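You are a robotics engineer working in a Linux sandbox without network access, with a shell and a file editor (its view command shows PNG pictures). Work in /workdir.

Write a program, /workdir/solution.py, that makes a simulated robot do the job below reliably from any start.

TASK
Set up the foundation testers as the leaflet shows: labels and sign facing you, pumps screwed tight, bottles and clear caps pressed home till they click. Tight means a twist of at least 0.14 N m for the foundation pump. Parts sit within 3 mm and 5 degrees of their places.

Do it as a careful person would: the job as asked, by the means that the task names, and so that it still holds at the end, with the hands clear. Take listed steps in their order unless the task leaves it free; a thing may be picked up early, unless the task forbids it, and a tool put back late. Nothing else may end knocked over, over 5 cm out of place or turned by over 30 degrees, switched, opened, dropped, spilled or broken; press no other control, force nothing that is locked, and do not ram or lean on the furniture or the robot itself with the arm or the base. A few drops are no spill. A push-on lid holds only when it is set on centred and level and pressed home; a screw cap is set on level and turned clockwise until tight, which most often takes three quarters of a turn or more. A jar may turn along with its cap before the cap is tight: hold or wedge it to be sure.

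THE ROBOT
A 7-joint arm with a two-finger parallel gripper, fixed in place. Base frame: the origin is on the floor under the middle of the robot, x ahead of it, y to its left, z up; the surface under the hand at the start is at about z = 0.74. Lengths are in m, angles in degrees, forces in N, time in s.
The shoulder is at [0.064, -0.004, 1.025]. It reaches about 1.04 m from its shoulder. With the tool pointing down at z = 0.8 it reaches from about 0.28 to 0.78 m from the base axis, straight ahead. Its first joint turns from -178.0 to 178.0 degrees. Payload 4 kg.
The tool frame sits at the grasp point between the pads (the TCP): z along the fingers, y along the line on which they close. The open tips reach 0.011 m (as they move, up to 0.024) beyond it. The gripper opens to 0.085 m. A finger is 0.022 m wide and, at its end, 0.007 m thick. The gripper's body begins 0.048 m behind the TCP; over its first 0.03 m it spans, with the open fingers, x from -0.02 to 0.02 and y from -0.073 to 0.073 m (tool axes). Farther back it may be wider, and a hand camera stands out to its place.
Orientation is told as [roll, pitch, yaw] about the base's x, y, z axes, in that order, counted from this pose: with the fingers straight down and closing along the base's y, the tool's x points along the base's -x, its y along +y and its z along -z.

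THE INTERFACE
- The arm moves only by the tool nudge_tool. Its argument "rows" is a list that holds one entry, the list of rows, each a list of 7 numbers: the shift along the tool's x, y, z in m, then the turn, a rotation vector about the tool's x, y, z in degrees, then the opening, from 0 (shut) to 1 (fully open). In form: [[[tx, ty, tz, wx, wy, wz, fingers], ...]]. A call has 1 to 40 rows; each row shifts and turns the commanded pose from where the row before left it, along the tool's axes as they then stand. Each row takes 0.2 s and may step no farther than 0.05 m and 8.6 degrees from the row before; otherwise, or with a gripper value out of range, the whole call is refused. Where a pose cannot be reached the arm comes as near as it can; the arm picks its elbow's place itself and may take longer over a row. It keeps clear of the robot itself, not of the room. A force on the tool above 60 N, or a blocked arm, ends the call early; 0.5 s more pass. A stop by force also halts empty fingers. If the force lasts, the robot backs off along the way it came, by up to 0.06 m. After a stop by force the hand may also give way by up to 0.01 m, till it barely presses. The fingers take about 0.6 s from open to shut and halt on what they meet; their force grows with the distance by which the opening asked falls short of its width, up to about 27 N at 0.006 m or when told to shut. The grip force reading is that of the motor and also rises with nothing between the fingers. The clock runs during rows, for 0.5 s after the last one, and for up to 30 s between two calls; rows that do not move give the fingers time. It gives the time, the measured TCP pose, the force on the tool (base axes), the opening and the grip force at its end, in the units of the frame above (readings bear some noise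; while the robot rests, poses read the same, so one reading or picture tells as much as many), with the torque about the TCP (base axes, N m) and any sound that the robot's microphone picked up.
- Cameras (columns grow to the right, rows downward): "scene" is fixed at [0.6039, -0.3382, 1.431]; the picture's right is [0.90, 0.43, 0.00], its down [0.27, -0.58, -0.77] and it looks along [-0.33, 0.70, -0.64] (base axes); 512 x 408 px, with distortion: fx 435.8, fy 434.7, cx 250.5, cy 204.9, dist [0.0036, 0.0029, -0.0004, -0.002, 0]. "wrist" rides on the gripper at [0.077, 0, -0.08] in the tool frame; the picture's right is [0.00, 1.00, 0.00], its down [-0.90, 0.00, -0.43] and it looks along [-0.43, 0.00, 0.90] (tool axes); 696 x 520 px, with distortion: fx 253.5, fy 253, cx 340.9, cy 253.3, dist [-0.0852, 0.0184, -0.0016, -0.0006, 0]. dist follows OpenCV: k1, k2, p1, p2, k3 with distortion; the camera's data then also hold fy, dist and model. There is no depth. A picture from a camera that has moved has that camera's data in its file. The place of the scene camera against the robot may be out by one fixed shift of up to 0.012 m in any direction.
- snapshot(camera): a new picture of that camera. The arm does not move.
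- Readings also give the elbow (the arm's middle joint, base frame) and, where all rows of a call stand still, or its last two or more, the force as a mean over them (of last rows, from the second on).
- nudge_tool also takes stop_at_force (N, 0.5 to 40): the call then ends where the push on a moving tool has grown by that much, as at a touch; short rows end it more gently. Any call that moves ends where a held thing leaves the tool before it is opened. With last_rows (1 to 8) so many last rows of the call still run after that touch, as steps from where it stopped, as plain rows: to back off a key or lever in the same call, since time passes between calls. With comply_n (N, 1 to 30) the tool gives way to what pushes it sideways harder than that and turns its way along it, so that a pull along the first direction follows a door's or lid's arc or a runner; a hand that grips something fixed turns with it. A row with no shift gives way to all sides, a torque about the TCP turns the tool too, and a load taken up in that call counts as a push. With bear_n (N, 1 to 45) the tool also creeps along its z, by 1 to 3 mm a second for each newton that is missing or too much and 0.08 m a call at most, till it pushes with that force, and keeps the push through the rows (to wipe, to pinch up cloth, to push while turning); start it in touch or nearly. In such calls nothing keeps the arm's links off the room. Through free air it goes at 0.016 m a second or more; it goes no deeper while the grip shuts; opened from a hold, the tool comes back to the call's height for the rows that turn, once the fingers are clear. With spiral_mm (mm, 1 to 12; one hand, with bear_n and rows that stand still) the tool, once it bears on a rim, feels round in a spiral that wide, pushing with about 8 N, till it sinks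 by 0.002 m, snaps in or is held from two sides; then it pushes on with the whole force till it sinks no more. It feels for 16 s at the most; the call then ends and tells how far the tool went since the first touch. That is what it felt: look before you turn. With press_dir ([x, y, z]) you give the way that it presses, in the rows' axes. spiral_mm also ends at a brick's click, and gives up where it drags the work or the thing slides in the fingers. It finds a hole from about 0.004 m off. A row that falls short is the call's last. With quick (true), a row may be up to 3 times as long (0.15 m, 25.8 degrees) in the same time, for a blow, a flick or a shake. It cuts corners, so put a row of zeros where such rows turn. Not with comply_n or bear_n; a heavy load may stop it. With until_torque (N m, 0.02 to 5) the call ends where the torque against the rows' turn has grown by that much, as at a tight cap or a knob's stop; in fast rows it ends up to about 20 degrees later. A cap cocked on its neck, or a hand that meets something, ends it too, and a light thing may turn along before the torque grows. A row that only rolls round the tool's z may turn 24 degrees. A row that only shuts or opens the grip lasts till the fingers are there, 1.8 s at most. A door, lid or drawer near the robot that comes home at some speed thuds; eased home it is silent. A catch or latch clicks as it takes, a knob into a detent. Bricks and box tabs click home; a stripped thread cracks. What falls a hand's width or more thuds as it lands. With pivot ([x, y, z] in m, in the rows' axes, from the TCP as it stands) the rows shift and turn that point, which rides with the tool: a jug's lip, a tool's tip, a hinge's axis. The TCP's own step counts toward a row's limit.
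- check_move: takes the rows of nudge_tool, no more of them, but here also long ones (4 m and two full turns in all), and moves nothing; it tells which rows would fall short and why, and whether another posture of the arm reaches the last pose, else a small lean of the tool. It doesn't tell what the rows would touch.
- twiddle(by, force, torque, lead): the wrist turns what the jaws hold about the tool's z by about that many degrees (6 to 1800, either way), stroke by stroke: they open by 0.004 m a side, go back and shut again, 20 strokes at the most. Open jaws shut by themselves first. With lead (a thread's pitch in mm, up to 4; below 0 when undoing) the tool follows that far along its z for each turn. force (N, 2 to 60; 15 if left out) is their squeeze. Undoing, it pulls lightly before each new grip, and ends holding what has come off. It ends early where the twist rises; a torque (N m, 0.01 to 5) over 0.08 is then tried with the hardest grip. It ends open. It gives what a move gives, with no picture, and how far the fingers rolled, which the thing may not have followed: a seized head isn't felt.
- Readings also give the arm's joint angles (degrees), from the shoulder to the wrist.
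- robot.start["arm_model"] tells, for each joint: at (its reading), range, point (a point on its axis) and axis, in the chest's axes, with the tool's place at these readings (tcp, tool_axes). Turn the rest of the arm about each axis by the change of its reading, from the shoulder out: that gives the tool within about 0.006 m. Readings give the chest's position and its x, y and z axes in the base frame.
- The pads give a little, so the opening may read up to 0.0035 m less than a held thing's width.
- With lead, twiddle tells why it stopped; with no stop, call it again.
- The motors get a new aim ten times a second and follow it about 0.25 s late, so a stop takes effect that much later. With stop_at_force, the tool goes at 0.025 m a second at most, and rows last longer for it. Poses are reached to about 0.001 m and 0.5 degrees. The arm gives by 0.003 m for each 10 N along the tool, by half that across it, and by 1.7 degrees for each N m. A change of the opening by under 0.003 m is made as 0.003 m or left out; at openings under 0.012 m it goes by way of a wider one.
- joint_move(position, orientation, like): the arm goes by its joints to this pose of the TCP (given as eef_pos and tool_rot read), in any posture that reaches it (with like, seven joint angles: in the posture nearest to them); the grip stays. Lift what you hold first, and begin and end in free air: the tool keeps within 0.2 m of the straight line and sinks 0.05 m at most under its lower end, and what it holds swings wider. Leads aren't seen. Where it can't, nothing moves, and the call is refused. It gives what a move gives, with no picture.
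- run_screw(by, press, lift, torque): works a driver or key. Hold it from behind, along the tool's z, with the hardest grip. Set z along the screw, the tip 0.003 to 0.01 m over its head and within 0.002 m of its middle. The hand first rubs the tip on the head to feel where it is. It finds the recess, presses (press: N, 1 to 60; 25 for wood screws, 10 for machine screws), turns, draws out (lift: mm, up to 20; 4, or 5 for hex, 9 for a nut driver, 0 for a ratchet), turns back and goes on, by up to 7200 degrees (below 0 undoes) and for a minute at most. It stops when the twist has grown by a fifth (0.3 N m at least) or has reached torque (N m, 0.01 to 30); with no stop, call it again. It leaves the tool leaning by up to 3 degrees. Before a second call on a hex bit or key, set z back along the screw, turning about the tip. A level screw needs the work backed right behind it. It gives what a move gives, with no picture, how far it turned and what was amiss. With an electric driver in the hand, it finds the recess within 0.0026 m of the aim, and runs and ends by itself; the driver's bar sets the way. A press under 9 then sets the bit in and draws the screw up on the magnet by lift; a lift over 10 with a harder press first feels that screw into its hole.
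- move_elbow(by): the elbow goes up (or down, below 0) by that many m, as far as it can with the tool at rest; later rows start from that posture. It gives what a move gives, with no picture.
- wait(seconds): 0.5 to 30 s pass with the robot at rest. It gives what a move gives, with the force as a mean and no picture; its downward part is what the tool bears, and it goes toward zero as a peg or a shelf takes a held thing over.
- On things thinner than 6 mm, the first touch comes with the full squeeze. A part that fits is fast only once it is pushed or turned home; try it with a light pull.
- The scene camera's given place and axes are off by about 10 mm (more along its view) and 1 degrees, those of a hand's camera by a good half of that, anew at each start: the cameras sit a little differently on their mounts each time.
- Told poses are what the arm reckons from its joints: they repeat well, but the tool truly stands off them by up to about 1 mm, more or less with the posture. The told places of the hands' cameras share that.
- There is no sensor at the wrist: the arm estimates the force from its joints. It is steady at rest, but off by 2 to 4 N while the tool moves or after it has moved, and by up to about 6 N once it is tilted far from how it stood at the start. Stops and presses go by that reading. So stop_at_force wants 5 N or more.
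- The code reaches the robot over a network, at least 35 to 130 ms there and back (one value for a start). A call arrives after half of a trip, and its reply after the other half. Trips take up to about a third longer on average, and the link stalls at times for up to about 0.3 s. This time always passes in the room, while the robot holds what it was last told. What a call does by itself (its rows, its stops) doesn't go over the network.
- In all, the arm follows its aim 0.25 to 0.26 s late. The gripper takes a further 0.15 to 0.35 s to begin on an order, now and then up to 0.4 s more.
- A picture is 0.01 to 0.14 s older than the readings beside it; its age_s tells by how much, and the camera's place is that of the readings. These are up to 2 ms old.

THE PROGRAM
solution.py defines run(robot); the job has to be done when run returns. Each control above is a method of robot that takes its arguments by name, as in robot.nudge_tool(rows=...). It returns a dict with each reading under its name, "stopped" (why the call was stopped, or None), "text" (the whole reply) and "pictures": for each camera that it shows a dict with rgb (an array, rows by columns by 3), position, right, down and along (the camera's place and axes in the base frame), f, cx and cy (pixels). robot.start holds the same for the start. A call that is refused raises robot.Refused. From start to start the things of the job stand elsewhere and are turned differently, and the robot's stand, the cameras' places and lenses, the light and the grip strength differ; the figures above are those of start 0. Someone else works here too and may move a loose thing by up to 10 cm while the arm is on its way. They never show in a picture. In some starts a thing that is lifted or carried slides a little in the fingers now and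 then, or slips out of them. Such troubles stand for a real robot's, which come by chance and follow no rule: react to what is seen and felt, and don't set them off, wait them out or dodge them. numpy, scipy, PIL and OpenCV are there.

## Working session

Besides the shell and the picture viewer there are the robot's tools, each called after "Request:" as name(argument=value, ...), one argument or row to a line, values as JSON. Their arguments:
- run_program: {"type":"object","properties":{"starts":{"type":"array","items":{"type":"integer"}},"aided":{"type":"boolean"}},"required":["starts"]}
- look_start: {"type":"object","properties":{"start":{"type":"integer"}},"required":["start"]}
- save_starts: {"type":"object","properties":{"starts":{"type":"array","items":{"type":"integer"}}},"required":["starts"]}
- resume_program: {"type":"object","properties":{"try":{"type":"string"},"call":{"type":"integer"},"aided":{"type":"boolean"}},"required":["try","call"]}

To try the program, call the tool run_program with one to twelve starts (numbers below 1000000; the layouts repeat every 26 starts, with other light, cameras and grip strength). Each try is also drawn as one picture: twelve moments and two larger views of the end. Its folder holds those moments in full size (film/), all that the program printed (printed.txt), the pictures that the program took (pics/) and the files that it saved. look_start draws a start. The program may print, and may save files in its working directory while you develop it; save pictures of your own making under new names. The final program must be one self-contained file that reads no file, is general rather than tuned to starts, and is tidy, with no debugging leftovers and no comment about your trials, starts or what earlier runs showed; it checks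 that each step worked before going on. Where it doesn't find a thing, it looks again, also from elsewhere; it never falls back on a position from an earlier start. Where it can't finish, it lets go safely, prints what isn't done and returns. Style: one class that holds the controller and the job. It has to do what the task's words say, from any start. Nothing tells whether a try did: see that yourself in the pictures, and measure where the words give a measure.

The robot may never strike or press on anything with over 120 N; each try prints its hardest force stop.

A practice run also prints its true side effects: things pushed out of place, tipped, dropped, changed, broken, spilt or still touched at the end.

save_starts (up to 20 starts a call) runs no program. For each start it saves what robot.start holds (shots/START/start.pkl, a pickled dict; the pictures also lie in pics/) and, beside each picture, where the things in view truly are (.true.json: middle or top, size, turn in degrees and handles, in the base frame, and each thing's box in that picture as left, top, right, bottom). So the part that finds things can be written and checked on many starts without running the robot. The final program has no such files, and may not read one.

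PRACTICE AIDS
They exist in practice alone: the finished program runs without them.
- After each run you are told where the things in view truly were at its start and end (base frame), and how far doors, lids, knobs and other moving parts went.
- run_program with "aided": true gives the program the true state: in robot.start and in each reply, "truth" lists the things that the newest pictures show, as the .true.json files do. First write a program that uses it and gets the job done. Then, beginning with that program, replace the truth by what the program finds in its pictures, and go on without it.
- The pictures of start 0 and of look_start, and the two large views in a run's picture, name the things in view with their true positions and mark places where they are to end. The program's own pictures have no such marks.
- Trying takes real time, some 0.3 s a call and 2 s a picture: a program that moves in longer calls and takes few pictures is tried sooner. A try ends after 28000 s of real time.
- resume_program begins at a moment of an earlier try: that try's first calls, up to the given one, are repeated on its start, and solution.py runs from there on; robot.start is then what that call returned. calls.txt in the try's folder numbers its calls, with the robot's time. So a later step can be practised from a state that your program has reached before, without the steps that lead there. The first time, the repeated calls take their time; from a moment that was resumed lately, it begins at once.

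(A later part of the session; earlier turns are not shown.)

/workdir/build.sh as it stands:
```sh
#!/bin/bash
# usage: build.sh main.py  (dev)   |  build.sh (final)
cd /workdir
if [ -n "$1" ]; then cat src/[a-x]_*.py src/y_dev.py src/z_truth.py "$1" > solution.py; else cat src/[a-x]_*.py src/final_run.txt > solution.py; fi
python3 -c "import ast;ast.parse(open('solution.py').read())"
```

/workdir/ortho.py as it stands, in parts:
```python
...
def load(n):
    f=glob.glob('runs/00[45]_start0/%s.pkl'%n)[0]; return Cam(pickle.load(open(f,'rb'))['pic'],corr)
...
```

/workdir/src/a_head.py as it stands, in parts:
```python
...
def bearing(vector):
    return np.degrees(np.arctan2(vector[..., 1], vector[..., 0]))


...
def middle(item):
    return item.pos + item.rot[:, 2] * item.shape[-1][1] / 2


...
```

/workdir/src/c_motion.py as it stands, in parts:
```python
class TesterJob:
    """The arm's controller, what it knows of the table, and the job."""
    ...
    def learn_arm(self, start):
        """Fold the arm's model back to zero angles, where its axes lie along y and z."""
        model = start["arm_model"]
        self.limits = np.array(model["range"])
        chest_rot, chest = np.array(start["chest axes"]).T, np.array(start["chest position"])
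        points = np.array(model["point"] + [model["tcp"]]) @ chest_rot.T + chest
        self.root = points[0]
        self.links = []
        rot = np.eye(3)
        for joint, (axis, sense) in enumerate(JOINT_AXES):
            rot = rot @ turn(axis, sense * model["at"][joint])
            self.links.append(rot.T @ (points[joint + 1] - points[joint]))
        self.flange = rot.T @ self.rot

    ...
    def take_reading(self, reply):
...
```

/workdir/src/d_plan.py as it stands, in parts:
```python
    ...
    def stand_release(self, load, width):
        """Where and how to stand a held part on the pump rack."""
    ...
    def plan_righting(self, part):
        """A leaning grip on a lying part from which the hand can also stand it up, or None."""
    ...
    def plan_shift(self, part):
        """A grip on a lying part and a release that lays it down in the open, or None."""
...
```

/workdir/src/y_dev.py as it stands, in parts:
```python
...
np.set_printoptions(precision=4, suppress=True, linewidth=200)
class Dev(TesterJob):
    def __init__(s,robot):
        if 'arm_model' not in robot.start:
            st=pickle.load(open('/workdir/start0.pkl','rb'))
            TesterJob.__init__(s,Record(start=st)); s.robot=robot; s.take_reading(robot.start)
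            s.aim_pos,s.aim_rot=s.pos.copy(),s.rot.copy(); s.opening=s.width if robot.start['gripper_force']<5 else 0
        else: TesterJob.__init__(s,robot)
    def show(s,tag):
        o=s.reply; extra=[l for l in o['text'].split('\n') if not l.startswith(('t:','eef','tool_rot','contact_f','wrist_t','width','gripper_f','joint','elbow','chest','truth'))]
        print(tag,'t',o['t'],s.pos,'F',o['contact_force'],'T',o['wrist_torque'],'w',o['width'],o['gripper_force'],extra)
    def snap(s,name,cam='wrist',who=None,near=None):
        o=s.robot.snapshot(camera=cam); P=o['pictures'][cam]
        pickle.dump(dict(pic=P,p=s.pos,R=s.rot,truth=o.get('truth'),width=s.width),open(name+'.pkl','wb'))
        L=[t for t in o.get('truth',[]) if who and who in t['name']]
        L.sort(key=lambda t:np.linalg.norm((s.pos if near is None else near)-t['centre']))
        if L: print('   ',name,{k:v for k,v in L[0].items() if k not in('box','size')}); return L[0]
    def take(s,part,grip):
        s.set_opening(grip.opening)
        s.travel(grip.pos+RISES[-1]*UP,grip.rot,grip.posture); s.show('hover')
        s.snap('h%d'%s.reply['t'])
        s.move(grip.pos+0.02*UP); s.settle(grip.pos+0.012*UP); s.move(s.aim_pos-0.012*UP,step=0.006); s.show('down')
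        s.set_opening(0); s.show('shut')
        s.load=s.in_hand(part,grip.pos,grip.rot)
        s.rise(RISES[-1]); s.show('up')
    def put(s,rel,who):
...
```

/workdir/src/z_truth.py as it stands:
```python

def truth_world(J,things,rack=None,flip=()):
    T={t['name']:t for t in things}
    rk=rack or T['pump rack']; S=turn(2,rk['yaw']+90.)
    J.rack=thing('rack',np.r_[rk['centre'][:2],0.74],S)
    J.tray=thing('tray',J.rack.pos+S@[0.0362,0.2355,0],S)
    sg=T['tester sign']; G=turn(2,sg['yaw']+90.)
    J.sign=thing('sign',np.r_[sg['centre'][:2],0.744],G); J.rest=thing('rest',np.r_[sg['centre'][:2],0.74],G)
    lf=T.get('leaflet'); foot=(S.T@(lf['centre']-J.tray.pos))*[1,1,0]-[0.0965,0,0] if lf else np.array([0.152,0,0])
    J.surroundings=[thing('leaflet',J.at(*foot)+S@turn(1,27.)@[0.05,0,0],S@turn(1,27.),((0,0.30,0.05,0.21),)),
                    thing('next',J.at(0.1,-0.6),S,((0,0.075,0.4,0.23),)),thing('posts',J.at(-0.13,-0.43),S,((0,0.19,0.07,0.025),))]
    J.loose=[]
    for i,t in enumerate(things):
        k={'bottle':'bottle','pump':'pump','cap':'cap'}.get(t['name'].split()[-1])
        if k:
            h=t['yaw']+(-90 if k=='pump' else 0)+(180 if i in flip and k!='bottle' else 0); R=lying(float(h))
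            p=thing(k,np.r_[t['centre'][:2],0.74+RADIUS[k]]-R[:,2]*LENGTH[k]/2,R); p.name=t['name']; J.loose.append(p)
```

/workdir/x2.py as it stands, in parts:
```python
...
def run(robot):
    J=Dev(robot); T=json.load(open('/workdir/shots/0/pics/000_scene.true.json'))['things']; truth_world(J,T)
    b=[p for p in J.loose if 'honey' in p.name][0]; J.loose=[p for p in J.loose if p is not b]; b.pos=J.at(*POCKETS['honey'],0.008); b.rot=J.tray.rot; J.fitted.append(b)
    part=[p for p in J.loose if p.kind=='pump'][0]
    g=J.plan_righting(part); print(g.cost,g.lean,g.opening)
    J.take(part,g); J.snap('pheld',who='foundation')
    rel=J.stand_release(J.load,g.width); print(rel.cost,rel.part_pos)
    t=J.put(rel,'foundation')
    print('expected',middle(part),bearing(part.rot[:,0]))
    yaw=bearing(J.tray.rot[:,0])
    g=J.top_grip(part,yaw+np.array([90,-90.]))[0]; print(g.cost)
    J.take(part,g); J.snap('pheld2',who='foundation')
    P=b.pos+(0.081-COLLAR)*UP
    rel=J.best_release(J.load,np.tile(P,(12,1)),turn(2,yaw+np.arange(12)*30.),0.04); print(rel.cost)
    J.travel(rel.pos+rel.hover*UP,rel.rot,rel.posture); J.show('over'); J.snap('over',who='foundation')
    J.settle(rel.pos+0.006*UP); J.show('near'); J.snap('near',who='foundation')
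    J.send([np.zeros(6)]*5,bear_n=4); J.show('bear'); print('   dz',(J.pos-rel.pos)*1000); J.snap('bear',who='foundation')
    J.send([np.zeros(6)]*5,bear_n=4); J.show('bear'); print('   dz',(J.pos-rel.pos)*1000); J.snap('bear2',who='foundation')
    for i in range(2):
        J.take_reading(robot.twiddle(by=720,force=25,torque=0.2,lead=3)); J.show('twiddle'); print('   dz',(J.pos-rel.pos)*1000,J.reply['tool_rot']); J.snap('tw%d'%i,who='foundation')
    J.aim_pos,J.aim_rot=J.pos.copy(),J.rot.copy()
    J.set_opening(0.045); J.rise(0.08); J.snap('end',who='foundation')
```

Request:
resume_program(
  try="010_start0",
  call=55,
  aided=true,
)

```text
start 0: the program crashed; ended at 64 s after 0 calls; force stops 0; side effects: none; picture: runs/012_start0/film.png
truly, at the start (base frame, m): tester sign middle [0.312, 0.602, 0.824], turned -45.0 degrees; square ivory bottle middle [0.203, 0.49, 0.758], turned -69.0 degrees; foundation pump middle [0.501, 0.054, 0.753], turned -84.0 degrees; clear pump cap middle [0.331, 0.258, 0.756], turned 110.0 degrees; square honey bottle middle [0.232, 0.346, 0.758], turned 57.0 degrees; foundation pump middle [0.367, 0.296, 0.753], turned 13.0 degrees; clear pump cap middle [0.108, 0.41, 0.756], turned -159.0 degrees; square mocha bottle middle [0.376, 0.172, 0.758], turned -132.0 degrees; foundation pump middle [0.605, 0.109, 0.753], turned -54.0 degrees; clear pump cap middle [0.545, 0.274, 0.756], turned -104.0 degrees; pump rack middle [0.552, 0.17, 0.771], turned -45.0 degrees; leaflet middle [0.586, 0.536, 0.873], turned -45.0 degrees; sign rest middle [0.311, 0.601, 0.753], turned -45.0 degrees; grooved post middle [0.646, -0.001, 0.834], turned -45.0 degrees
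truly, at the end (base frame, m): tester sign middle [0.312, 0.602, 0.824], turned -45.0 degrees; square ivory bottle middle [0.203, 0.49, 0.758], turned -69.0 degrees; foundation pump middle [0.501, 0.054, 0.753], turned -84.0 degrees; clear pump cap middle [0.331, 0.258, 0.756], turned 110.0 degrees; square honey bottle middle [0.403, 0.354, 0.789], turned 135.0 degrees; foundation pump middle [0.367, 0.296, 0.753], turned 13.0 degrees; clear pump cap middle [0.108, 0.41, 0.756], turned -159.0 degrees; square mocha bottle middle [0.376, 0.172, 0.758], turned -132.0 degrees; foundation pump middle [0.605, 0.109, 0.753], turned -54.0 degrees; clear pump cap middle [0.545, 0.274, 0.756], turned -104.0 degrees; leaflet middle [0.586, 0.536, 0.873], turned -45.0 degrees; pump rack middle [0.552, 0.17, 0.771], turned -45.0 degrees; sign rest middle [0.311, 0.601, 0.753], turned -45.0 degrees; grooved post middle [0.646, -0.001, 0.834], turned -45.0 degrees
Traceback (most recent call last):
  File "solution.py", line 599, in run
    g=J.plan_righting(part); print(g.cost,g.lean,g.opening)
                                   ^^^^^^
AttributeError: 'NoneType' object has no attribute 'cost'
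```

```bash
cd /workdir; cat >> src/y_dev.py <<'EOF'
    def stand(s,part,who):
        g=s.plan_righting(part)
        if not g or g.cost>8:
            g,rel=s.plan_shift(part); print('shift',g.cost,g.lean,g.hold,g.opening,rel.part_pos,bearing(rel.part_rot[:,2]))
            s.take(part,g); s.put(rel,who); print('expected',middle(part)); g=s.plan_righting(part)
        print('right',g.cost,g.lean,g.opening)
        s.take(part,g); s.snap('held%d'%s.reply['t'],who=who)
        rel=s.stand_release(s.load,g.width); print(rel.cost,rel.part_pos)
        t=s.put(rel,who); print('expected',middle(part),bearing(part.rot[:,0])); return t
EOF
python3 - <<'EOF'
s=open('x2.py').read()
a=s.index("    g=J.plan_righting"); b=s.index("    yaw=bearing")
s=s[:a]+"    J.stand(part,'foundation')\n"+s[b:]
open('x2.py','w').write(s)
EOF
./build.sh x2.py
```

```text
(no output)
```

Request:
resume_program(
  try="010_start0",
  call=55,
  aided=true,
)

```text
start 0: the program crashed; ended at 157 s after 58 calls; force stops 0; side effects: pump head0 is still touched; picture: runs/013_start0/film.png
truly, at the start (base frame, m): tester sign middle [0.312, 0.602, 0.824], turned -45.0 degrees; square ivory bottle middle [0.203, 0.49, 0.758], turned -69.0 degrees; foundation pump middle [0.501, 0.054, 0.753], turned -84.0 degrees; clear pump cap middle [0.331, 0.258, 0.756], turned 110.0 degrees; square honey bottle middle [0.232, 0.346, 0.758], turned 57.0 degrees; foundation pump middle [0.367, 0.296, 0.753], turned 13.0 degrees; clear pump cap middle [0.108, 0.41, 0.756], turned -159.0 degrees; square mocha bottle middle [0.376, 0.172, 0.758], turned -132.0 degrees; foundation pump middle [0.605, 0.109, 0.753], turned -54.0 degrees; clear pump cap middle [0.545, 0.274,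 0.756], turned -104.0 degrees; pump rack middle [0.552, 0.17, 0.771], turned -45.0 degrees; leaflet middle [0.586, 0.536, 0.873], turned -45.0 degrees; sign rest middle [0.311, 0.601, 0.753], turned -45.0 degrees; grooved post middle [0.646, -0.001, 0.834], turned -45.0 degrees
truly, at the end (base frame, m): tester sign middle [0.312, 0.602, 0.824], turned -45.0 degrees; square ivory bottle middle [0.203, 0.49, 0.758], turned -69.0 degrees; foundation pump middle [0.591, 0.208, 0.863], turned 165.0 degrees; clear pump cap middle [0.331, 0.258, 0.756], turned 110.0 degrees; square honey bottle middle [0.403, 0.354, 0.789], turned 135.0 degrees; foundation pump middle [0.367, 0.296, 0.753], turned 13.0 degrees; clear pump cap middle [0.108, 0.41, 0.756], turned -159.0 degrees; square mocha bottle middle [0.376, 0.172, 0.758], turned -132.0 degrees; foundation pump middle [0.605, 0.109, 0.753], turned -54.0 degrees; clear pump cap middle [0.545, 0.274, 0.756], turned -104.0 degrees; pump rack middle [0.551, 0.169, 0.771], turned -45.0 degrees; grooved post middle [0.646, -0.001, 0.834], turned -45.0 degrees; grooved post middle [0.589, -0.057, 0.834], turned -45.0 degrees; bulb and post rack middle [0.643, -0.054, 0.755], turned -45.0 degrees; leaflet middle [0.586, 0.536, 0.873], turned -45.0 degrees
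e tool changed by as much as was asked; the commanded pose now lies on the row's line, as far along as the tool got"]
   dz [ 0.2164  0.4091 -0.6073]
    t131 {'name': 'foundation pump', 'centre': [0.592, 0.209, 0.793], 'yaw': 165.0, 'tilt': 1, 'foot_top_z': [0.748, 0.838]}
open t 132.7 [0.577  0.2093 0.8275] F [-0.5, 1.3, -0.5] T [-0.09, 0.07, 0.08] w 0.0444 0.0 ['mean force: [-0.63, 1.35, -0.33]']
away t 133.8 [0.5763 0.2088 0.8973] F [-1.1, 0.5, 0.5] T [0.0, 0.0, -0.02] w 0.0444 0.0 []
    a133 {'name': 'foundation pump', 'centre': [0.592, 0.209, 0.793], 'yaw': 165.0, 'tilt': 0, 'foot_top_z': [0.748, 0.837]}
expected [0.5909 0.2089 0.794 ] 0.0
2.694170988692431
hover t 150.8 [0.5904 0.2088 0.899 ] F [0.4, 0.4, 1.5] T [0.07, 0.09, 0.05] w 0.0444 0.0 []
down t 154.5 [0.5914 0.2094 0.8289] F [1.4, 0.0, 0.5] T [0.17, 0.02, -0.03] w 0.0444 0.1 []
shut t 155.8 [0.5912 0.2096 0.8285] F [1.2, 0.1, 0.4] T [0.17, -0.02, -0.03] w 0.026 26.3 ['mean force: [1.26, 0.03, 0.33]']
up t 157.0 [0.5903 0.2089 0.899 ] F [0.3, 0.4, 0.7] T [0.07, 0.11, -0.14] w 0.026 27.0 []
    pheld2 {'name': 'foundation pump', 'centre': [0.591, 0.208, 0.863], 'yaw': 165.0, 'tilt': 0, 'foot_top_z': [0.818, 0.908]}
0.166028926930091
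Traceback (most recent call last):
  File "solution.py", line 408, in travel
    self.take_reading(self.robot.joint_move(
                      ~~~~~~~~~~~~~~~~~~~~~^
Refused: it found no way there; nothing moved

During handling of the above exception, another exception occurred:

Traceback (most recent call last):
  File "solution.py", line 614, in run
    J.travel(rel.pos+rel.hover*UP,rel.rot,rel.posture); J.show('over'); J.snap('over',who='foundation')
    ~~~~~~~~^^^^^^^^^^^^^^^^^^^^^^^^^^^^^^^^^^^^^^^^^^
  File "solution.py", line 412, in travel
    raise RuntimeError(f"the arm refused a move: {refusal}")
RuntimeError: the arm refused a move: it found no way there; nothing moved
```

```bash
cd /workdir; cut -c1-260 runs/013_start0/printed.txt | head -40; tail -12 runs/013_start0/calls.txt; ls runs/013_start0
```

```text
shift 1.5506469701869157 0.0 0.065 0.046 [0.2062 0.3422 0.753 ] -19.999999999999993
hover t 71.5 [0.4817 0.0483 0.841 ] F [1.4, 0.6, -0.9] T [0.13, 0.35, 0.07] w 0.0456 0.0 []
down t 74.4 [0.4809 0.049  0.7712] F [-1.0, 0.1, 1.0] T [0.07, -0.21, 0.08] w 0.0456 0.2 []
shut t 75.8 [0.4808 0.049  0.7712] F [-0.9, 0.2, 1.1] T [0.07, -0.2, 0.08] w 0.0256 27.1 ['mean force: [-0.9, 0.19, 1.07]']
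up t 76.9 [0.4811 0.0487 0.8428] F [0.5, 0.7, -0.4] T [0.05, 0.0, 0.13] w 0.0256 27.3 []
over t 87.3 [0.2686 0.3229 0.8416] F [0.9, -0.1, 0.1] T [0.14, 0.1, -0.01] w 0.0256 26.7 []
    o87 {'name': 'foundation pump', 'centre': [0.249, 0.327, 0.823], 'yaw': 70.0, 'tilt': 90, 'foot_top_z': [0.807, 0.84]}
near t 90.4 [0.268  0.323  0.7788] F [1.0, 0.6, 1.9] T [0.02, 0.09, 0.19] w 0.0256 26.8 []
touch t 92.3 [0.2687 0.3238 0.7709] F [1.8, 0.3, 2.3] T [0.28, 0.23, 0.17] w 0.0256 26.7 ["stopped in row 7: the force on the tool changed by as much as was asked; the commanded pose now lies on the row's line, as far along as the tool got"]
   dz [ 0.3622  0.8391 -0.4215]
    t92 {'name': 'foundation pump', 'centre': [0.249, 0.327, 0.753], 'yaw': 70.0, 'tilt': 90, 'foot_top_z': [0.736, 0.769]}
open t 93.7 [0.2687 0.3238 0.7709] F [1.9, 0.1, 2.0] T [0.28, 0.23, 0.17] w 0.0456 0.1 ['mean force: [1.89, 0.09, 1.99]']
away t 95.0 [0.2679 0.3222 0.8415] F [1.8, 0.1, 0.8] T [0.21, 0.34, -0.14] w 0.0456 0.1 []
    a95 {'name': 'foundation pump', 'centre': [0.249, 0.327, 0.753], 'yaw': 70.0, 'tilt': 90, 'foot_top_z': [0.737, 0.768]}
expected [0.2484 0.3268 0.753 ]
right 5.578548531859173 45.0 0.046
hover t 107.1 [0.2808 0.315  0.837 ] F [2.0, 0.9, 0.9] T [0.09, 0.07, 0.09] w 0.0456 0.1 []
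down t 110.0 [0.2806 0.3149 0.7672] F [2.3, 0.1, 1.9] T [-0.07, -0.04, 0.06] w 0.0456 0.1 []
shut t 111.3 [0.2805 0.3148 0.7671] F [2.3, 0.2, 1.9] T [-0.12, -0.05, 0.0] w 0.0252 26.9 ['mean force: [2.27, 0.13, 1.88]']
up t 112.5 [0.2805 0.3153 0.8371] F [3.2, 0.1, -1.6] T [0.16, 0.32, 0.0] w 0.0252 27.0 []
    held112 {'name': 'foundation pump', 'centre': [0.249, 0.327, 0.823], 'yaw': 69.0, 'tilt': 90, 'foot_top_z': [0.807, 0.839]}
4.413215021204489 [0.5909 0.2089 0.749 ]
over t 127.6 [0.5766 0.2084 0.8973] F [0.0, 0.5, -0.2] T [-0.19, 0.11, 0.18] w 0.0252 27.3 []
    o127 {'name': 'foundation pump', 'centre': [0.592, 0.208, 0.863], 'yaw': 165.0, 'tilt': 1, 'foot_top_z': [0.818, 0.908]}
near t 129.2 [0.5768 0.2087 0.8352] F [-1.6, -0.4, 0.3] T [0.09, -0.01, 0.38] w 0.0252 26.9 []
touch t 131.3 [0.577  0.2093 0.8275] F [-0.7, 1.6, 0.1] T [-0.09, 0.07, 0.08] w 0.0252 26.6 ["stopped in row 8: the force on the tool changed by as much as was asked; the commanded pose now lies on the row's line, as far along as the tool got"]
   dz [ 0.2164  0.4091 -0.6073]
    t131 {'name': 'foundation pump', 'centre': [0.592, 0.209, 0.793], 'yaw': 165.0, 'tilt': 1, 'foot_top_z': [0.748, 0.838]}
open t 132.7 [0.577  0.2093 0.8275] F [-0.5, 1.3, -0.5] T [-0.09, 0.07, 0.08] w 0.0444 0.0 ['mean force: [-0.63, 1.35, -0.33]']
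away t 133.8 [0.5763 0.2088 0.8973] F [-1.1, 0.5, 0.5] T [0.0, 0.0, -0.02] w 0.0444 0.0 []
    a133 {'name': 'foundation pump', 'centre': [0.592, 0.209, 0.793], 'yaw': 165.0, 'tilt': 0, 'foot_top_z': [0.748, 0.837]}
expected [0.5909 0.2089 0.794 ] 0.0
2.694170988692431
hover t 150.8 [0.5904 0.2088 0.899 ] F [0.4, 0.4, 1.5] T [0.07, 0.09, 0.05] w 0.0444 0.0 []
down t 154.5 [0.5914 0.2094 0.8289] F [1.4, 0.0, 0.5] T [0.17, 0.02, -0.03] w 0.0444 0.1 []
shut t 155.8 [0.5912 0.2096 0.8285] F [1.2, 0.1, 0.4] T [0.17, -0.02, -0.03] w 0.026 26.3 ['mean force: [1.26, 0.03, 0.33]']
up t 157.0 [0.5903 0.2089 0.899 ] F [0.3, 0.4, 0.7] T [0.07, 0.11, -0.14] w 0.026 27.0 []
    pheld2 {'name': 'foundation pump', 'centre': [0.591, 0.208, 0.863], 'yaw': 165.0, 'tilt': 0, 'foot_top_z': [0.818, 0.908]}
0.166028926930091
Traceback (most recent call last):
101 141.6 s joint_move
102 146.5 s joint_move
103 149.9 s joint_move
104 150.8 s joint_move
105 150.9 s snapshot
106 151.8 s nudge_tool
107 152.6 s nudge_tool
108 153.3 s nudge_tool
109 154.5 s nudge_tool
110 155.8 s nudge_tool
111 157.0 s nudge_tool
112 157.0 s snapshot
a133.pkl
a95.pkl
calls.txt
film
film.png
h107.pkl
h150.pkl
h71.pkl
held112.pkl
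o127.pkl
o87.pkl
pheld2.pkl
pics
printed.txt
solution.py
t131.pkl
t92.pkl
```

View /workdir/runs/013_start0/film.png

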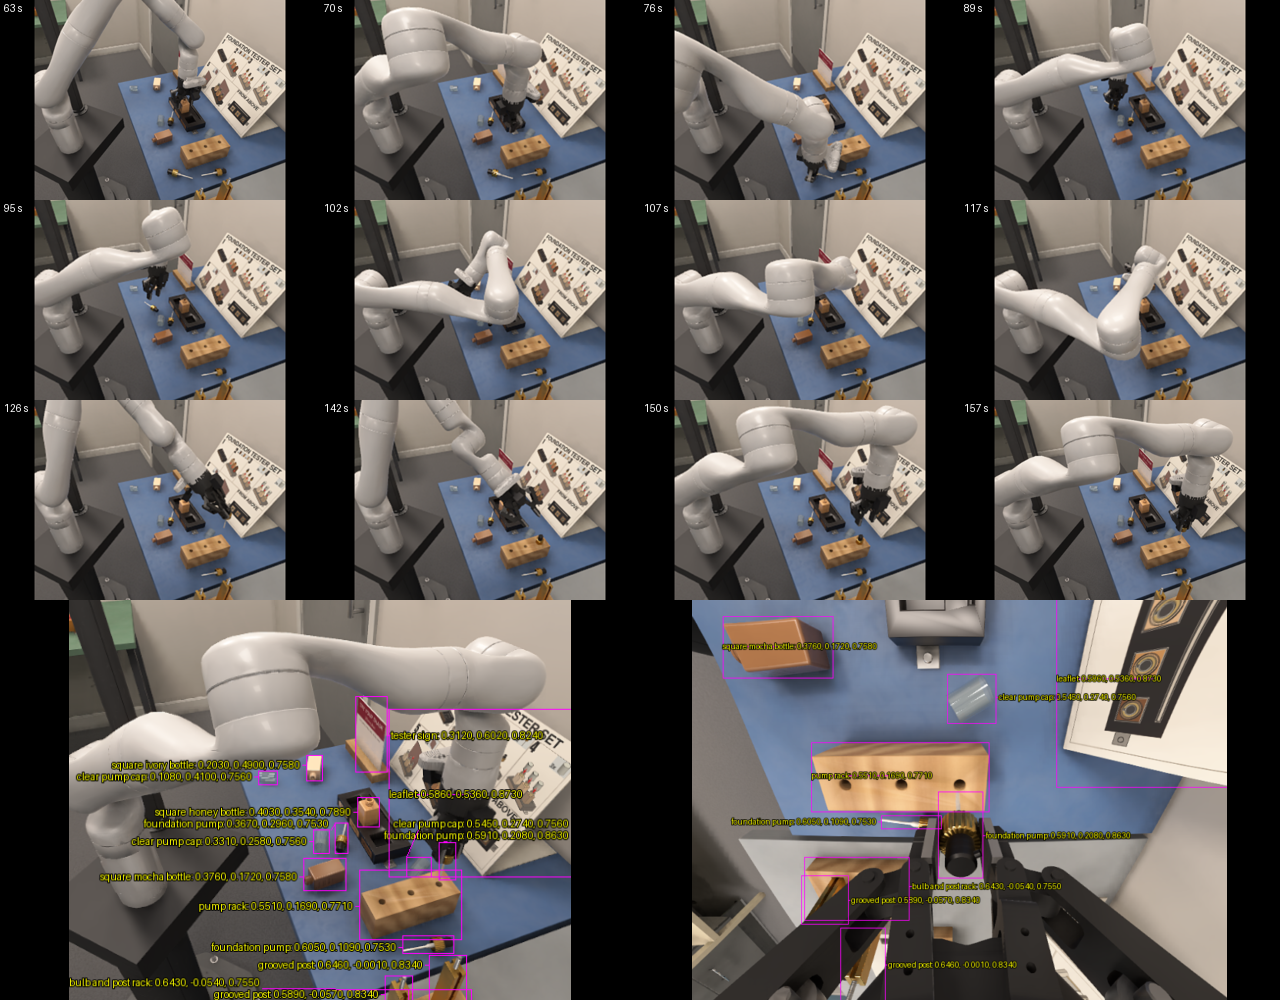

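```bash
cd /workdir; python3 - <<'EOF'
s=open('src/y_dev.py').read()
s=s.replace("print(tag,'t',o['t'],s.pos,","print(tag,'t',o['t'],s.pos,np.round(s.angles).astype(int),")
s=s.replace("""class Dev(TesterJob):
    def __init__(s,robot):
""","""class Spy:
    def __init__(s,r): s.r=r
    def __getattr__(s,n): return getattr(s.r,n)
    def joint_move(s,**k):
        print('      jm like',np.round(k['like']).astype(int),np.array(k['position']),end=' '); o=s.r.joint_move(**k); print('got',np.round(o['joint angles']).astype(int),o['t']); return o
class Dev(TesterJob):
    def __init__(s,robot):
        robot=Spy(robot)
""")
open('src/y_dev.py','w').write(s)
EOF
./build.sh x2.py
```

```text
(no output)
```

Request:
resume_program(
  try="010_start0",
  call=55,
  aided=true,
)

```text
start 0: the program crashed; ended at 165 s after 66 calls; force stops 0; side effects: none; picture: runs/014_start0/film.png
truly, at the start (base frame, m): tester sign middle [0.312, 0.602, 0.824], turned -45.0 degrees; square ivory bottle middle [0.203, 0.49, 0.758], turned -69.0 degrees; foundation pump middle [0.501, 0.054, 0.753], turned -84.0 degrees; clear pump cap middle [0.331, 0.258, 0.756], turned 110.0 degrees; square honey bottle middle [0.232, 0.346, 0.758], turned 57.0 degrees; foundation pump middle [0.367, 0.296, 0.753], turned 13.0 degrees; clear pump cap middle [0.108, 0.41, 0.756], turned -159.0 degrees; square mocha bottle middle [0.376, 0.172, 0.758], turned -132.0 degrees; foundation pump middle [0.605, 0.109, 0.753], turned -54.0 degrees; clear pump cap middle [0.545, 0.274, 0.756], turned -104.0 degrees; pump rack middle [0.552, 0.17, 0.771], turned -45.0 degrees; leaflet middle [0.586, 0.536, 0.873], turned -45.0 degrees; sign rest middle [0.311, 0.601, 0.753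], turned -45.0 degrees; grooved post middle [0.646, -0.001, 0.834], turned -45.0 degrees
truly, at the end (base frame, m): tester sign middle [0.312, 0.602, 0.824], turned -45.0 degrees; square ivory bottle middle [0.203, 0.49, 0.758], turned -69.0 degrees; foundation pump middle [0.736, 0.468, 0.756], turned 127.0 degrees; clear pump cap middle [0.331, 0.258, 0.756], turned 110.0 degrees; square honey bottle middle [0.403, 0.354, 0.789], turned 135.0 degrees; foundation pump middle [0.367, 0.296, 0.753], turned 13.0 degrees; clear pump cap middle [0.108, 0.41, 0.756], turned -159.0 degrees; square mocha bottle middle [0.376, 0.172, 0.758], turned -132.0 degrees; foundation pump middle [0.605, 0.109, 0.753], turned -54.0 degrees; clear pump cap middle [0.545, 0.274, 0.756], turned -104.0 degrees; pump rack middle [0.552, 0.17, 0.771], turned -45.0 degrees; grooved post middle [0.646, -0.001, 0.834], turned -45.0 degrees; grooved post middle [0.589, -0.057, 0.834], turned -45.0 degrees; globe bulb middle [0.711, -0.029, 0.782], turned -45.0 degrees; bulb and post rack middle [0.643, -0.054, 0.755], turned -45.0 degrees; leaflet middle [0.586, 0.536, 0.873], turned -45.0 degrees
7 -67  68  51  85  82] 156.5
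      jm like [ 21  42   0  72   0  66 -21] [0.5909 0.2089 0.8988] got [ -6  58 -66  70  52  82  81] 157.4
hover t 157.4 [0.5908 0.2091 0.8984] [ -6  58 -66  70  52  82  81] F [-0.1, 0.4, 0.0] T [0.05, 0.04, -0.02] w 0.0448 0.1 []
down t 161.8 [0.5911 0.2089 0.8283] [ -6  63 -63  75  56  74  78] F [0.0, -0.9, 2.0] T [0.23, -0.06, 0.04] w 0.0448 0.1 []
shut t 163.4 [0.591  0.2088 0.8286] [ -6  63 -63  75  56  74  78] F [0.0, -0.7, 1.8] T [0.2, -0.06, 0.04] w 0.0 21.6 ['mean force: [0.03, -0.85, 2.02]']
up t 164.5 [0.5908 0.2085 0.8985] [ -6  59 -66  70  52  82  81] F [-0.1, 0.3, -0.1] T [0.09, -0.03, -0.04] w 0.0 21.6 []
    pheld2 {'name': 'foundation pump', 'centre': [0.605, 0.109, 0.753], 'yaw': -54.0, 'tilt': 90, 'foot_top_z': [0.737, 0.768]}
0.16627892693009097
      jm like [ -4  54 -60  67  45  82  85] [0.5908 0.2091 0.9286] Traceback (most recent call last):
  File "solution.py", line 408, in travel
    self.take_reading(self.robot.joint_move(
                      ~~~~~~~~~~~~~~~~~~~~~^
        position=self.aim_pos.tolist(), orientation=told.tolist(), like=angles.tolist()))
        ^^^^^^^^^^^^^^^^^^^^^^^^^^^^^^^^^^^^^^^^^^^^^^^^^^^^^^^^^^^^^^^^^^^^^^^^^^^^^^^^
  File "solution.py", line 547, in joint_move
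    print('      jm like',np.round(k['like']).astype(int),np.array(k['position']),end=' '); o=s.r.joint_move(**k); print('got',np.round(o['joint angles']).astype(int),o['t']); return o
                                                                                              ~~~~~~~~~~~~~~^^^^^
           ~~~~~~~~~~~~^^
Refused: it found no way there; nothing moved

During handling of the above exception, another exception occurred:

Traceback (most recent call last):
  File "solution.py", line 620, in run
    J.travel(rel.pos+rel.hover*UP,rel.rot,rel.posture); J.show('over'); J.snap('over',who='foundation')
    ~~~~~~~~^^^^^^^^^^^^^^^^^^^^^^^^^^^^^^^^^^^^^^^^^^
  File "solution.py", line 412, in travel
    raise RuntimeError(f"the arm refused a move: {refusal}")
RuntimeError: the arm refused a move: it found no way there; nothing moved
```

```bash
cd /workdir; cut -c1-150 runs/014_start0/printed.txt | grep -E "jm|hover|over|up t|away"; python3 -c "
import pickle;print(pickle.load(open('start0.pkl','rb'))['arm_model']['range'])"
```

```text
      jm like [  23   33    1  100   -8   48 -104] [0.471  0.2031 0.8568] got [-15  54 -69  98  50  66 -19] 69.8
      jm like [  -1   32    0  107  -14   43 -118] [0.4814 0.0487 0.8413] got [-39  49 -62 106  42  52 -34] 71.7
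hover t 71.7 [0.4818 0.0487 0.8416] [-39  49 -62 106  42  52 -34] F [2.0, 1.0, -0.2] T [0.04, 0.39, 0.04] w 0.0456 0.0 []
up t 78.5 [0.4815 0.0484 0.8423] [-39  49 -62 106  42  53 -34] F [1.7, 0.0, -0.3] T [0.28, 0.09, -0.01] w 0.026 26.5 []
      jm like [-17  43 -51 104  32  57 -35] [0.4343 0.127  0.8485] got [-27  68 -87 104  60  83  74] 84.7
      jm like [  4  36 -40 102  22  62 -35] [0.3785 0.1983 0.8714] got [-11  62 -84 102  53  85  68] 86.1
      jm like [ 31  34 -20 104  12  57 -35] [0.3213 0.2639 0.8479] got [  4  63 -80 103  54  83  58] 87.5
      jm like [ 59  32   0 106   3  52 -35] [0.2683 0.323  0.8413] got [ 17  63 -80 104  58  82  46] 88.8
over t 88.8 [0.2682 0.3225 0.8413] [ 17  63 -80 104  58  82  46] F [2.3, 1.2, 0.8] T [0.02, 0.32, -0.03] w 0.026 26.9 []
away t 97.3 [0.2678 0.3222 0.8421] [ 17  62 -79 104  58  82  47] F [0.9, -0.3, 0.1] T [0.26, 0.13, -0.09] w 0.046 0.0 []
      jm like [ 21  57 -53 102  27  78  37] [0.2083 0.2324 0.8255] got [ 13  88 -94 102  51 105 138] 103.8
      jm like [ 25  52 -26 100  -4  75  27] [0.1909 0.2468 0.8349] got [   4   98 -100   99   46  102   98] 106.6
      jm like [ 29  47   0  98 -34  72  18] [0.2805 0.3151 0.8371] got [ -5  69 -66  96  20  65 100] 109.2
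hover t 109.2 [0.2813 0.3152 0.8375] [ -5  69 -66  96  20  65 100] F [0.7, -0.4, 1.2] T [0.01, 0.07, -0.31] w 0.046 0.0 []
up t 115.3 [0.2801 0.3149 0.8375] [ -5  69 -66  96  20  65 100] F [1.6, 0.8, -0.3] T [-0.13, 0.18, -0.05] w 0.0252 26.6 []
      jm like [  3  54 -51 103 -17  33 104] [0.3146 0.4459 0.8749] got [ -6  84 -92 103  59  49 175] 120.2
      jm like [ 11  39 -35 110 -53   0 108] [0.4811 0.4296 0.8931] got [ 10  39 -36 110  31   1 159] 124.3
      jm like [ 19  24 -20 117 -90 -32 112] [0.5776 0.2089 0.9587] got [ 73  29  53 118  -9   3 156] 129.1
      jm like [ 35  30   0 121 -68 -26  85] [0.5768 0.2089 0.8981] got [ 67  36  46 122  -3  -8 147] 130.6
over t 130.6 [0.5764 0.2093 0.8975] [ 67  36  46 122  -3  -8 147] F [-0.8, 2.1, -0.3] T [-0.17, -0.06, -0.06] w 0.0252 26.3 []
away t 140.4 [0.5758 0.209  0.8965] [ 67  36  46 122   0  -8 144] F [-0.4, 2.0, -0.6] T [-0.13, -0.06, -0.12] w 0.0448 0.2 []
      jm like [ 80  33  60 128  37  -7 107] [0.538  0.1941 0.9252] got [ 60  24  31 127 117  14 165] 148.2
      jm like [51 37 30 98 18 31 43] [0.6095 0.1647 0.9005] got [ -4  51 -61  96  83  74 136] 153.1
      jm like [ 21  41   0  69   0  70 -21] [0.5907 0.2088 0.9288] got [ -6  57 -67  68  51  85  82] 156.5
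      jm like [ 21  42   0  72   0  66 -21] [0.5909 0.2089 0.8988] got [ -6  58 -66  70  52  82  81] 157.4
hover t 157.4 [0.5908 0.2091 0.8984] [ -6  58 -66  70  52  82  81] F [-0.1, 0.4, 0.0] T [0.05, 0.04, -0.02] w 0.0448 0.1 []
up t 164.5 [0.5908 0.2085 0.8985] [ -6  59 -66  70  52  82  81] F [-0.1, 0.3, -0.1] T [0.09, -0.03, -0.04] w 0.0 21.6 []
      jm like [ -4  54 -60  67  45  82  85] [0.5908 0.2091 0.9286] Traceback (most recent call last):
    print('      jm like',np.round(k['like']).astype(int),np.array(k['position']),end=' '); o=s.r.joint_move(**k); print('got',np.round(o['joint angle
    J.travel(rel.pos+rel.hover*UP,rel.rot,rel.posture); J.show('over'); J.snap('over',who='foundation')
[[-175.0, 175.0], [-126.0, 126.0], [-175.0, 175.0], [2.0, 145.0], [-175.0, 175.0], [-117.0, 117.0], [-175.0, 175.0]]
```

```bash
cd /workdir; cut -c1-420 runs/014_start0/printed.txt | sed -n 22,38p; python3 -c "
import pickle;m=pickle.load(open('start0.pkl','rb'))['arm_model'];print(m['tool_axes'],m['at'])
m=pickle.load(open('shots/3/start.pkl','rb'));print(m['arm_model']['tool_axes'],m['tool_rot'], m['eef_pos'])"
```

```text
right 5.578048531859173 45.0 0.046
      jm like [ 21  57 -53 102  27  78  37] [0.2083 0.2324 0.8255] got [ 13  88 -94 102  51 105 138] 103.8
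      jm like [ 25  52 -26 100  -4  75  27] [0.1909 0.2468 0.8349] got [   4   98 -100   99   46  102   98] 106.6
      jm like [ 29  47   0  98 -34  72  18] [0.2805 0.3151 0.8371] got [ -5  69 -66  96  20  65 100] 109.2
hover t 109.2 [0.2813 0.3152 0.8375] [ -5  69 -66  96  20  65 100] F [0.7, -0.4, 1.2] T [0.01, 0.07, -0.31] w 0.046 0.0 []
down t 112.8 [0.2798 0.3147 0.7669] [ -4  76 -61  96  25  60 103] F [2.4, -0.1, 0.8] T [0.16, 0.13, 0.01] w 0.046 0.1 []
shut t 114.2 [0.2807 0.3149 0.767 ] [ -4  76 -61  96  24  60 103] F [2.5, -0.2, 0.7] T [0.2, 0.11, -0.09] w 0.0252 27.1 ['mean force: [2.4, -0.19, 0.86]']
up t 115.3 [0.2801 0.3149 0.8375] [ -5  69 -66  96  20  65 100] F [1.6, 0.8, -0.3] T [-0.13, 0.18, -0.05] w 0.0252 26.6 []
    held115 {'name': 'foundation pump', 'centre': [0.248, 0.326, 0.823], 'yaw': 71.0, 'tilt': 90, 'foot_top_z': [0.807, 0.839]}
4.412965021204489 [0.5909 0.2089 0.749 ]
      jm like [  3  54 -51 103 -17  33 104] [0.3146 0.4459 0.8749] got [ -6  84 -92 103  59  49 175] 120.2
      jm like [ 11  39 -35 110 -53   0 108] [0.4811 0.4296 0.8931] got [ 10  39 -36 110  31   1 159] 124.3
      jm like [ 19  24 -20 117 -90 -32 112] [0.5776 0.2089 0.9587] got [ 73  29  53 118  -9   3 156] 129.1
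      jm like [ 35  30   0 121 -68 -26  85] [0.5768 0.2089 0.8981] got [ 67  36  46 122  -3  -8 147] 130.6
over t 130.6 [0.5764 0.2093 0.8975] [ 67  36  46 122  -3  -8 147] F [-0.8, 2.1, -0.3] T [-0.17, -0.06, -0.06] w 0.0252 26.3 []
    o130 {'name': 'foundation pump', 'centre': [0.594, 0.209, 0.863], 'yaw': 165.0, 'tilt': 10, 'foot_top_z': [0.817, 0.91]}
near t 135.5 [0.5762 0.2088 0.8358] [ 63  44  40 124  -3 -18 142] F [-0.2, 0.8, -0.1] T [0.01, 0.06, 0.04] w 0.0 19.1 []
[[-1.0, 0.0, 0.0003], [0.0, 1.0, 0.0005], [-0.0003, 0.0005, -1.0]] [42.4, 17.61, -2.87, 95.81, 0.91, 66.59, 134.5]
[[-1.0, -0.0015, -0.0007], [-0.0015, 1.0, -0.0012], [0.0007, -0.0012, -1.0]] [-0.1, 0.0, 0.1] [0.2902, 0.3564, 1.0843]
```

```bash
cd /workdir; sed -i 's/self.flange = rot.T @ self.rot/self.flange = rot.T @ chest_rot @ np.array(model["tool_axes"]).T/' src/c_motion.py
python3 - <<'EOF'
s=open('src/y_dev.py').read()
a=s.index("        if 'arm_model' not in"); b=s.index("    def show")
s=s[:a]+"        TesterJob.__init__(s,robot)\n        if robot.start['t']>0: s.opening=s.width if robot.start['gripper_force']<5 else 0\n"+s[b:]
open('src/y_dev.py','w').write(s)
EOF
./build.sh x2.py
```

```text
(no output)
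```

Request:
resume_program(
  try="010_start0",
  call=55,
  aided=true,
)

```text
start 0: the program ran to its end; ended at 223 s after 68 calls; force stops 0; side effects: none; picture: runs/015_start0/film.png
truly, at the start (base frame, m): tester sign middle [0.312, 0.602, 0.824], turned -45.0 degrees; square ivory bottle middle [0.203, 0.49, 0.758], turned -69.0 degrees; foundation pump middle [0.501, 0.054, 0.753], turned -84.0 degrees; clear pump cap middle [0.331, 0.258, 0.756], turned 110.0 degrees; square honey bottle middle [0.232, 0.346, 0.758], turned 57.0 degrees; foundation pump middle [0.367, 0.296, 0.753], turned 13.0 degrees; clear pump cap middle [0.108, 0.41, 0.756], turned -159.0 degrees; square mocha bottle middle [0.376, 0.172, 0.758], turned -132.0 degrees; foundation pump middle [0.605, 0.109, 0.753], turned -54.0 degrees; clear pump cap middle [0.545, 0.274, 0.756], turned -104.0 degrees; pump rack middle [0.552, 0.17, 0.771], turned -45.0 degrees; leaflet middle [0.586, 0.536, 0.873], turned -45.0 degrees; sign rest middle [0.311, 0.601, 0.753], turned -45.0 degrees; grooved post middle [0.646, -0.001, 0.834], turned -45.0 degrees
truly, at the end (base frame, m): tester sign middle [0.312, 0.602, 0.824], turned -45.0 degrees; square ivory bottle middle [0.203, 0.49, 0.758], turned -69.0 degrees; foundation pump middle [0.403, 0.354, 0.807], turned 130.0 degrees; clear pump cap middle [0.331, 0.258, 0.756], turned 110.0 degrees; square honey bottle middle [0.403, 0.354, 0.789], turned 135.0 degrees; foundation pump middle [0.367, 0.296, 0.753], turned 13.0 degrees; clear pump cap middle [0.108, 0.41, 0.756], turned -159.0 degrees; square mocha bottle middle [0.376, 0.172, 0.758], turned -132.0 degrees; foundation pump middle [0.605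, 0.109, 0.753], turned -54.0 degrees; clear pump cap middle [0.545, 0.274, 0.756], turned -104.0 degrees; leaflet middle [0.586, 0.536, 0.873], turned -45.0 degrees; pump rack middle [0.551, 0.169, 0.771], turned -45.0 degrees; sign rest middle [0.311, 0.601, 0.753], turned -45.0 degrees; grooved post middle [0.646, -0.001, 0.834], turned -45.0 degrees
1.6] T [0.19, 0.36, -0.1] w 0.026 27.1 ['mean force: [1.45, -0.22, 1.56]']
up t 126.2 [0.5907 0.2088 0.8984] [ 22  42   1  71  -1  66 -66] F [-0.7, 0.0, -0.6] T [0.33, 0.01, -0.15] w 0.026 26.7 []
    pheld2 {'name': 'foundation pump', 'centre': [0.591, 0.209, 0.863], 'yaw': -106.0, 'tilt': 0, 'foot_top_z': [0.818, 0.908]}
0.059912128177647996
      jm like [ 46  31   0  87   0  61 -46] [0.4033 0.3543 0.9258] got [ 46  31   0  87   0  62 -46] 128.1
over t 128.1 [0.403  0.3543 0.9258] [ 46  31   0  87   0  62 -46] F [1.5, 0.0, -1.3] T [0.23, 0.1, -0.1] w 0.026 27.0 []
    over {'name': 'foundation pump', 'centre': [0.403, 0.354, 0.89], 'yaw': -61.0, 'tilt': 0, 'foot_top_z': [0.845, 0.935]}
near t 129.7 [0.4032 0.3545 0.8615] [ 46  36   0  92   0  52 -46] F [0.5, -0.6, 0.3] T [0.22, 0.1, 0.1] w 0.026 27.1 []
    near {'name': 'foundation pump', 'centre': [0.403, 0.354, 0.826], 'yaw': -61.0, 'tilt': 0, 'foot_top_z': [0.781, 0.871]}
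bear t 131.3 [0.403  0.3546 0.8542] [ 46  36   0  93   0  51 -46] F [0.8, 1.0, 0.3] T [0.07, 0.15, 0.01] w 0.026 26.9 ['mean force: [0.44, 0.43, 0.17]']
   dz [-0.2954  0.2573 -1.6   ]
    bear {'name': 'foundation pump', 'centre': [0.403, 0.354, 0.819], 'yaw': -61.0, 'tilt': 0, 'foot_top_z': [0.774, 0.863]}
bear t 132.9 [0.403  0.3539 0.8505] [ 46  37   0  93   0  50 -46] F [-0.5, -0.4, 3.8] T [0.0, 0.12, 0.06] w 0.026 27.3 ['mean force: [-0.01, 0.07, 1.95]']
   dz [-0.2954 -0.4427 -5.3   ]
    bear2 {'name': 'foundation pump', 'centre': [0.403, 0.354, 0.815], 'yaw': -60.0, 'tilt': 0, 'foot_top_z': [0.77, 0.859]}
twiddle t 192.9 [0.4025 0.3541 0.8456] [ 47  37   1  93   0  50 -46] F [0.2, 0.6, 0.5] T [0.18, -0.13, 0.0] w 0.0392 0.0 ['mean force: [0.13, 0.63, 0.58]', 'fingers rolled: 720.0', 'strokes: 6']
   dz [ -0.7954  -0.2427 -10.2   ] [0.5, 0.2, -179.9]
    tw0 {'name': 'foundation pump', 'centre': [0.403, 0.354, 0.809], 'yaw': -59.0, 'tilt': 0, 'foot_top_z': [0.764, 0.853]}
twiddle t 220.1 [0.403  0.3541 0.8443] [ 47  37   2  93  -2  50 -47] F [0.2, -0.6, 0.8] T [0.29, 0.07, -0.11] w 0.0396 0.1 ['mean force: [0.1, -0.47, 0.94]', 'fingers rolled: 173.0', 'strokes: 4', 'stopped: the twist at the wrist rose to the torque asked for']
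   dz [ -0.2954  -0.2427 -11.5   ] [0.3, 0.0, 177.0]
    tw1 {'name': 'foundation pump', 'centre': [0.403, 0.354, 0.807], 'yaw': 130.0, 'tilt': 0, 'foot_top_z': [0.762, 0.852]}
    end {'name': 'foundation pump', 'centre': [0.403, 0.354, 0.807], 'yaw': 130.0, 'tilt': 0, 'foot_top_z': [0.762, 0.852]}
```

```bash
cd /workdir; cut -c1-400 runs/015_start0/printed.txt | grep -vE "^(down|shut|near|open|up) t" | head -48 | cut -c1-170
```

```text
shift 1.5335843241126377 12.0 0.063 0.046 [0.2709 0.2454 0.753 ] 119.99999999999999
      jm like [ 12  31 -19 105  18  43 -63] [0.4711 0.1852 0.8606] got [ 13  31 -18 105  16  43 -62] 67.7
      jm like [-23  28 -40 117  37  33 -36] [0.4794 0.0515 0.8678] got [-24  29 -42 118  38  34 -37] 70.0
      jm like [-22  33 -40 119  47  30 -45] [0.4799 0.0518 0.8381] got [-21  32 -38 119  45  29 -43] 71.1
hover t 71.1 [0.4789 0.0517 0.8375] [-21  32 -38 119  45  29 -43] F [0.2, 0.4, 0.4] T [0.1, -0.08, 0.16] w 0.0456 0.1 []
      jm like [-23  28 -40 117  36  33 -35] [0.48   0.0505 0.8677] got [-24  29 -42 117  38  34 -37] 77.7
      jm like [  7  27 -27 116  28  39 -69] [0.4229 0.1569 0.856 ] got [  9  27 -25 116  27  38 -67] 80.0
      jm like [  38   26  -13  115   20   44 -103] [0.3408 0.2423 0.8574] got [  38   26  -12  115   20   44 -102] 82.4
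      jm like [  68   25    0  113   12   50 -137] [0.2371 0.3023 0.868 ] got [  67   25    0  113   12   50 -136] 84.9
      jm like [  68   29    0  115   14   44 -138] [0.2378 0.3027 0.8381] got [  68   29    0  115   13   44 -138] 85.9
over t 85.9 [0.2373 0.3026 0.8375] [  68   29    0  115   13   44 -138] F [0.1, -0.1, 0.7] T [0.16, 0.08, 0.13] w 0.0252 26.1 []
    o85 {'name': 'foundation pump', 'centre': [0.248, 0.284, 0.822], 'yaw': -149.0, 'tilt': 90, 'foot_top_z': [0.806, 0.838]}
touch t 89.6 [0.2374 0.3026 0.7678] [  70   38    3  118   15   32 -140] F [1.0, 1.1, 1.1] T [-0.05, 0.18, 0.14] w 0.0252 26.8 ["stopped in row 8: the force on the tool c
   dz [-0.4378 -0.1011 -0.2669]
    t89 {'name': 'foundation pump', 'centre': [0.248, 0.284, 0.753], 'yaw': -149.0, 'tilt': 90, 'foot_top_z': [0.737, 0.769]}
away t 92.1 [0.2376 0.3033 0.8386] [  69   28    1  115   12   44 -137] F [0.6, 1.1, -0.5] T [0.1, 0.05, 0.03] w 0.0464 0.1 []
    a92 {'name': 'foundation pump', 'centre': [0.248, 0.284, 0.753], 'yaw': -150.0, 'tilt': 90, 'foot_top_z': [0.737, 0.768]}
expected [0.2484 0.2843 0.753 ]
right 5.218842724917513 52.0 0.046
      jm like [  96   54   20   90   16   80 -147] [0.2302 0.3159 0.8358] got [  97   54   20   90   16   80 -147] 95.8
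hover t 95.8 [0.2304 0.3158 0.8357] [  97   54   20   90   16   80 -147] F [-0.3, -0.1, 1.9] T [0.27, 0.16, -0.17] w 0.0464 0.0 []
    held101 {'name': 'foundation pump', 'centre': [0.249, 0.284, 0.823], 'yaw': -151.0, 'tilt': 90, 'foot_top_z': [0.807, 0.839]}
3.2317921696769742 [0.5909 0.2089 0.749 ]
      jm like [  76   49   20   87   -1   80 -125] [0.2685 0.3006 0.8403] got [  75   48   20   87   -1   80 -126] 103.1
      jm like [  54   43   20   85  -18   81 -104] [0.3368 0.3059 0.8744] got [  54   42   19   85  -18   80 -104] 104.9
      jm like [ 27  41  10  84 -31  72 -86] [0.4525 0.2857 0.8842] got [ 27  41  10  84 -31  72 -86] 106.9
      jm like [  0  40   0  84 -43  64 -68] [0.5907 0.1962 0.9308] got [  0  40   0  84 -43  64 -68] 108.8
      jm like [  0  42   0  86 -45  61 -65] [0.5909 0.1961 0.9004] got [  0  42  -1  86 -45  60 -65] 109.7
over t 109.7 [0.5911 0.1963 0.9004] [  0  42  -1  86 -45  60 -65] F [1.9, 0.4, 1.1] T [-0.1, 0.07, 0.31] w 0.0252 26.5 []
    o109 {'name': 'foundation pump', 'centre': [0.591, 0.209, 0.864], 'yaw': -105.0, 'tilt': 0, 'foot_top_z': [0.819, 0.909]}
touch t 113.5 [0.5911 0.1965 0.8294] [ -1  49  -2  88 -48  54 -58] F [1.3, 1.0, 0.5] T [0.01, 0.21, 0.26] w 0.0252 27.0 ["stopped in row 8: the force on the tool changed 
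   dz [ 0.2091  0.43   -1.01  ]
    t113 {'name': 'foundation pump', 'centre': [0.591, 0.209, 0.793], 'yaw': -105.0, 'tilt': 0, 'foot_top_z': [0.748, 0.838]}
away t 116.1 [0.5908 0.1962 0.9001] [  0  42  -1  86 -45  60 -65] F [0.8, 0.5, -2.2] T [0.25, 0.19, 0.08] w 0.0444 0.1 []
    a116 {'name': 'foundation pump', 'centre': [0.591, 0.209, 0.793], 'yaw': -105.0, 'tilt': 0, 'foot_top_z': [0.748, 0.837]}
expected [0.5909 0.2089 0.794 ] 90.0
2.3981371604051747
      jm like [ 11  42   0  79 -22  63 -66] [0.5703 0.2073 0.8841] got [ 12  42   1  79 -24  63 -65] 119.0
      jm like [ 21  42   0  72   0  66 -66] [0.5909 0.2089 0.8988] got [ 22  42   0  71   0  66 -66] 120.8
hover t 120.8 [0.5907 0.2088 0.8986] [ 22  42   0  71   0  66 -66] F [-0.4, 0.2, -0.1] T [0.22, -0.06, -0.13] w 0.0444 0.0 []
    pheld2 {'name': 'foundation pump', 'centre': [0.591, 0.209, 0.863], 'yaw': -106.0, 'tilt': 0, 'foot_top_z': [0.818, 0.908]}
0.059912128177647996
      jm like [ 46  31   0  87   0  61 -46] [0.4033 0.3543 0.9258] got [ 46  31   0  87   0  62 -46] 128.1
over t 128.1 [0.403  0.3543 0.9258] [ 46  31   0  87   0  62 -46] F [1.5, 0.0, -1.3] T [0.23, 0.1, -0.1] w 0.026 27.0 []
    over {'name': 'foundation pump', 'centre': [0.403, 0.354, 0.89], 'yaw': -61.0, 'tilt': 0, 'foot_top_z': [0.845, 0.935]}
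    near {'name': 'foundation pump', 'centre': [0.403, 0.354, 0.826], 'yaw': -61.0, 'tilt': 0, 'foot_top_z': [0.781, 0.871]}
bear t 131.3 [0.403  0.3546 0.8542] [ 46  36   0  93   0  51 -46] F [0.8, 1.0, 0.3] T [0.07, 0.15, 0.01] w 0.026 26.9 ['mean force: [0.44, 0.43, 0.17]']
   dz [-0.2954  0.2573 -1.6   ]
```

```bash
cd /workdir; tail -12 runs/015_start0/calls.txt; cat > x3.py <<'EOF'
def run(robot):
    J=Dev(robot)
    for tq in (0.1,0.14,0.18,0.22,0.26,0.3,0.4,0.5,0.7,1.0):
        J.take_reading(robot.twiddle(by=400,force=25,torque=tq,lead=3)); J.show('twiddle %.2f'%tq); print(J.reply['tool_rot']); J.snap('tw%d'%(tq*100),who='foundation')
        if 'crack' in J.reply['text']: break
EOF
./build.sh x3.py
```

```text
112 129.7 s snapshot
113 131.3 s nudge_tool
114 131.3 s snapshot
115 132.9 s nudge_tool
116 132.9 s snapshot
117 192.9 s twiddle
118 193.0 s snapshot
119 220.1 s twiddle
120 220.2 s snapshot
121 221.5 s nudge_tool
122 222.8 s nudge_tool
123 222.9 s snapshot
```

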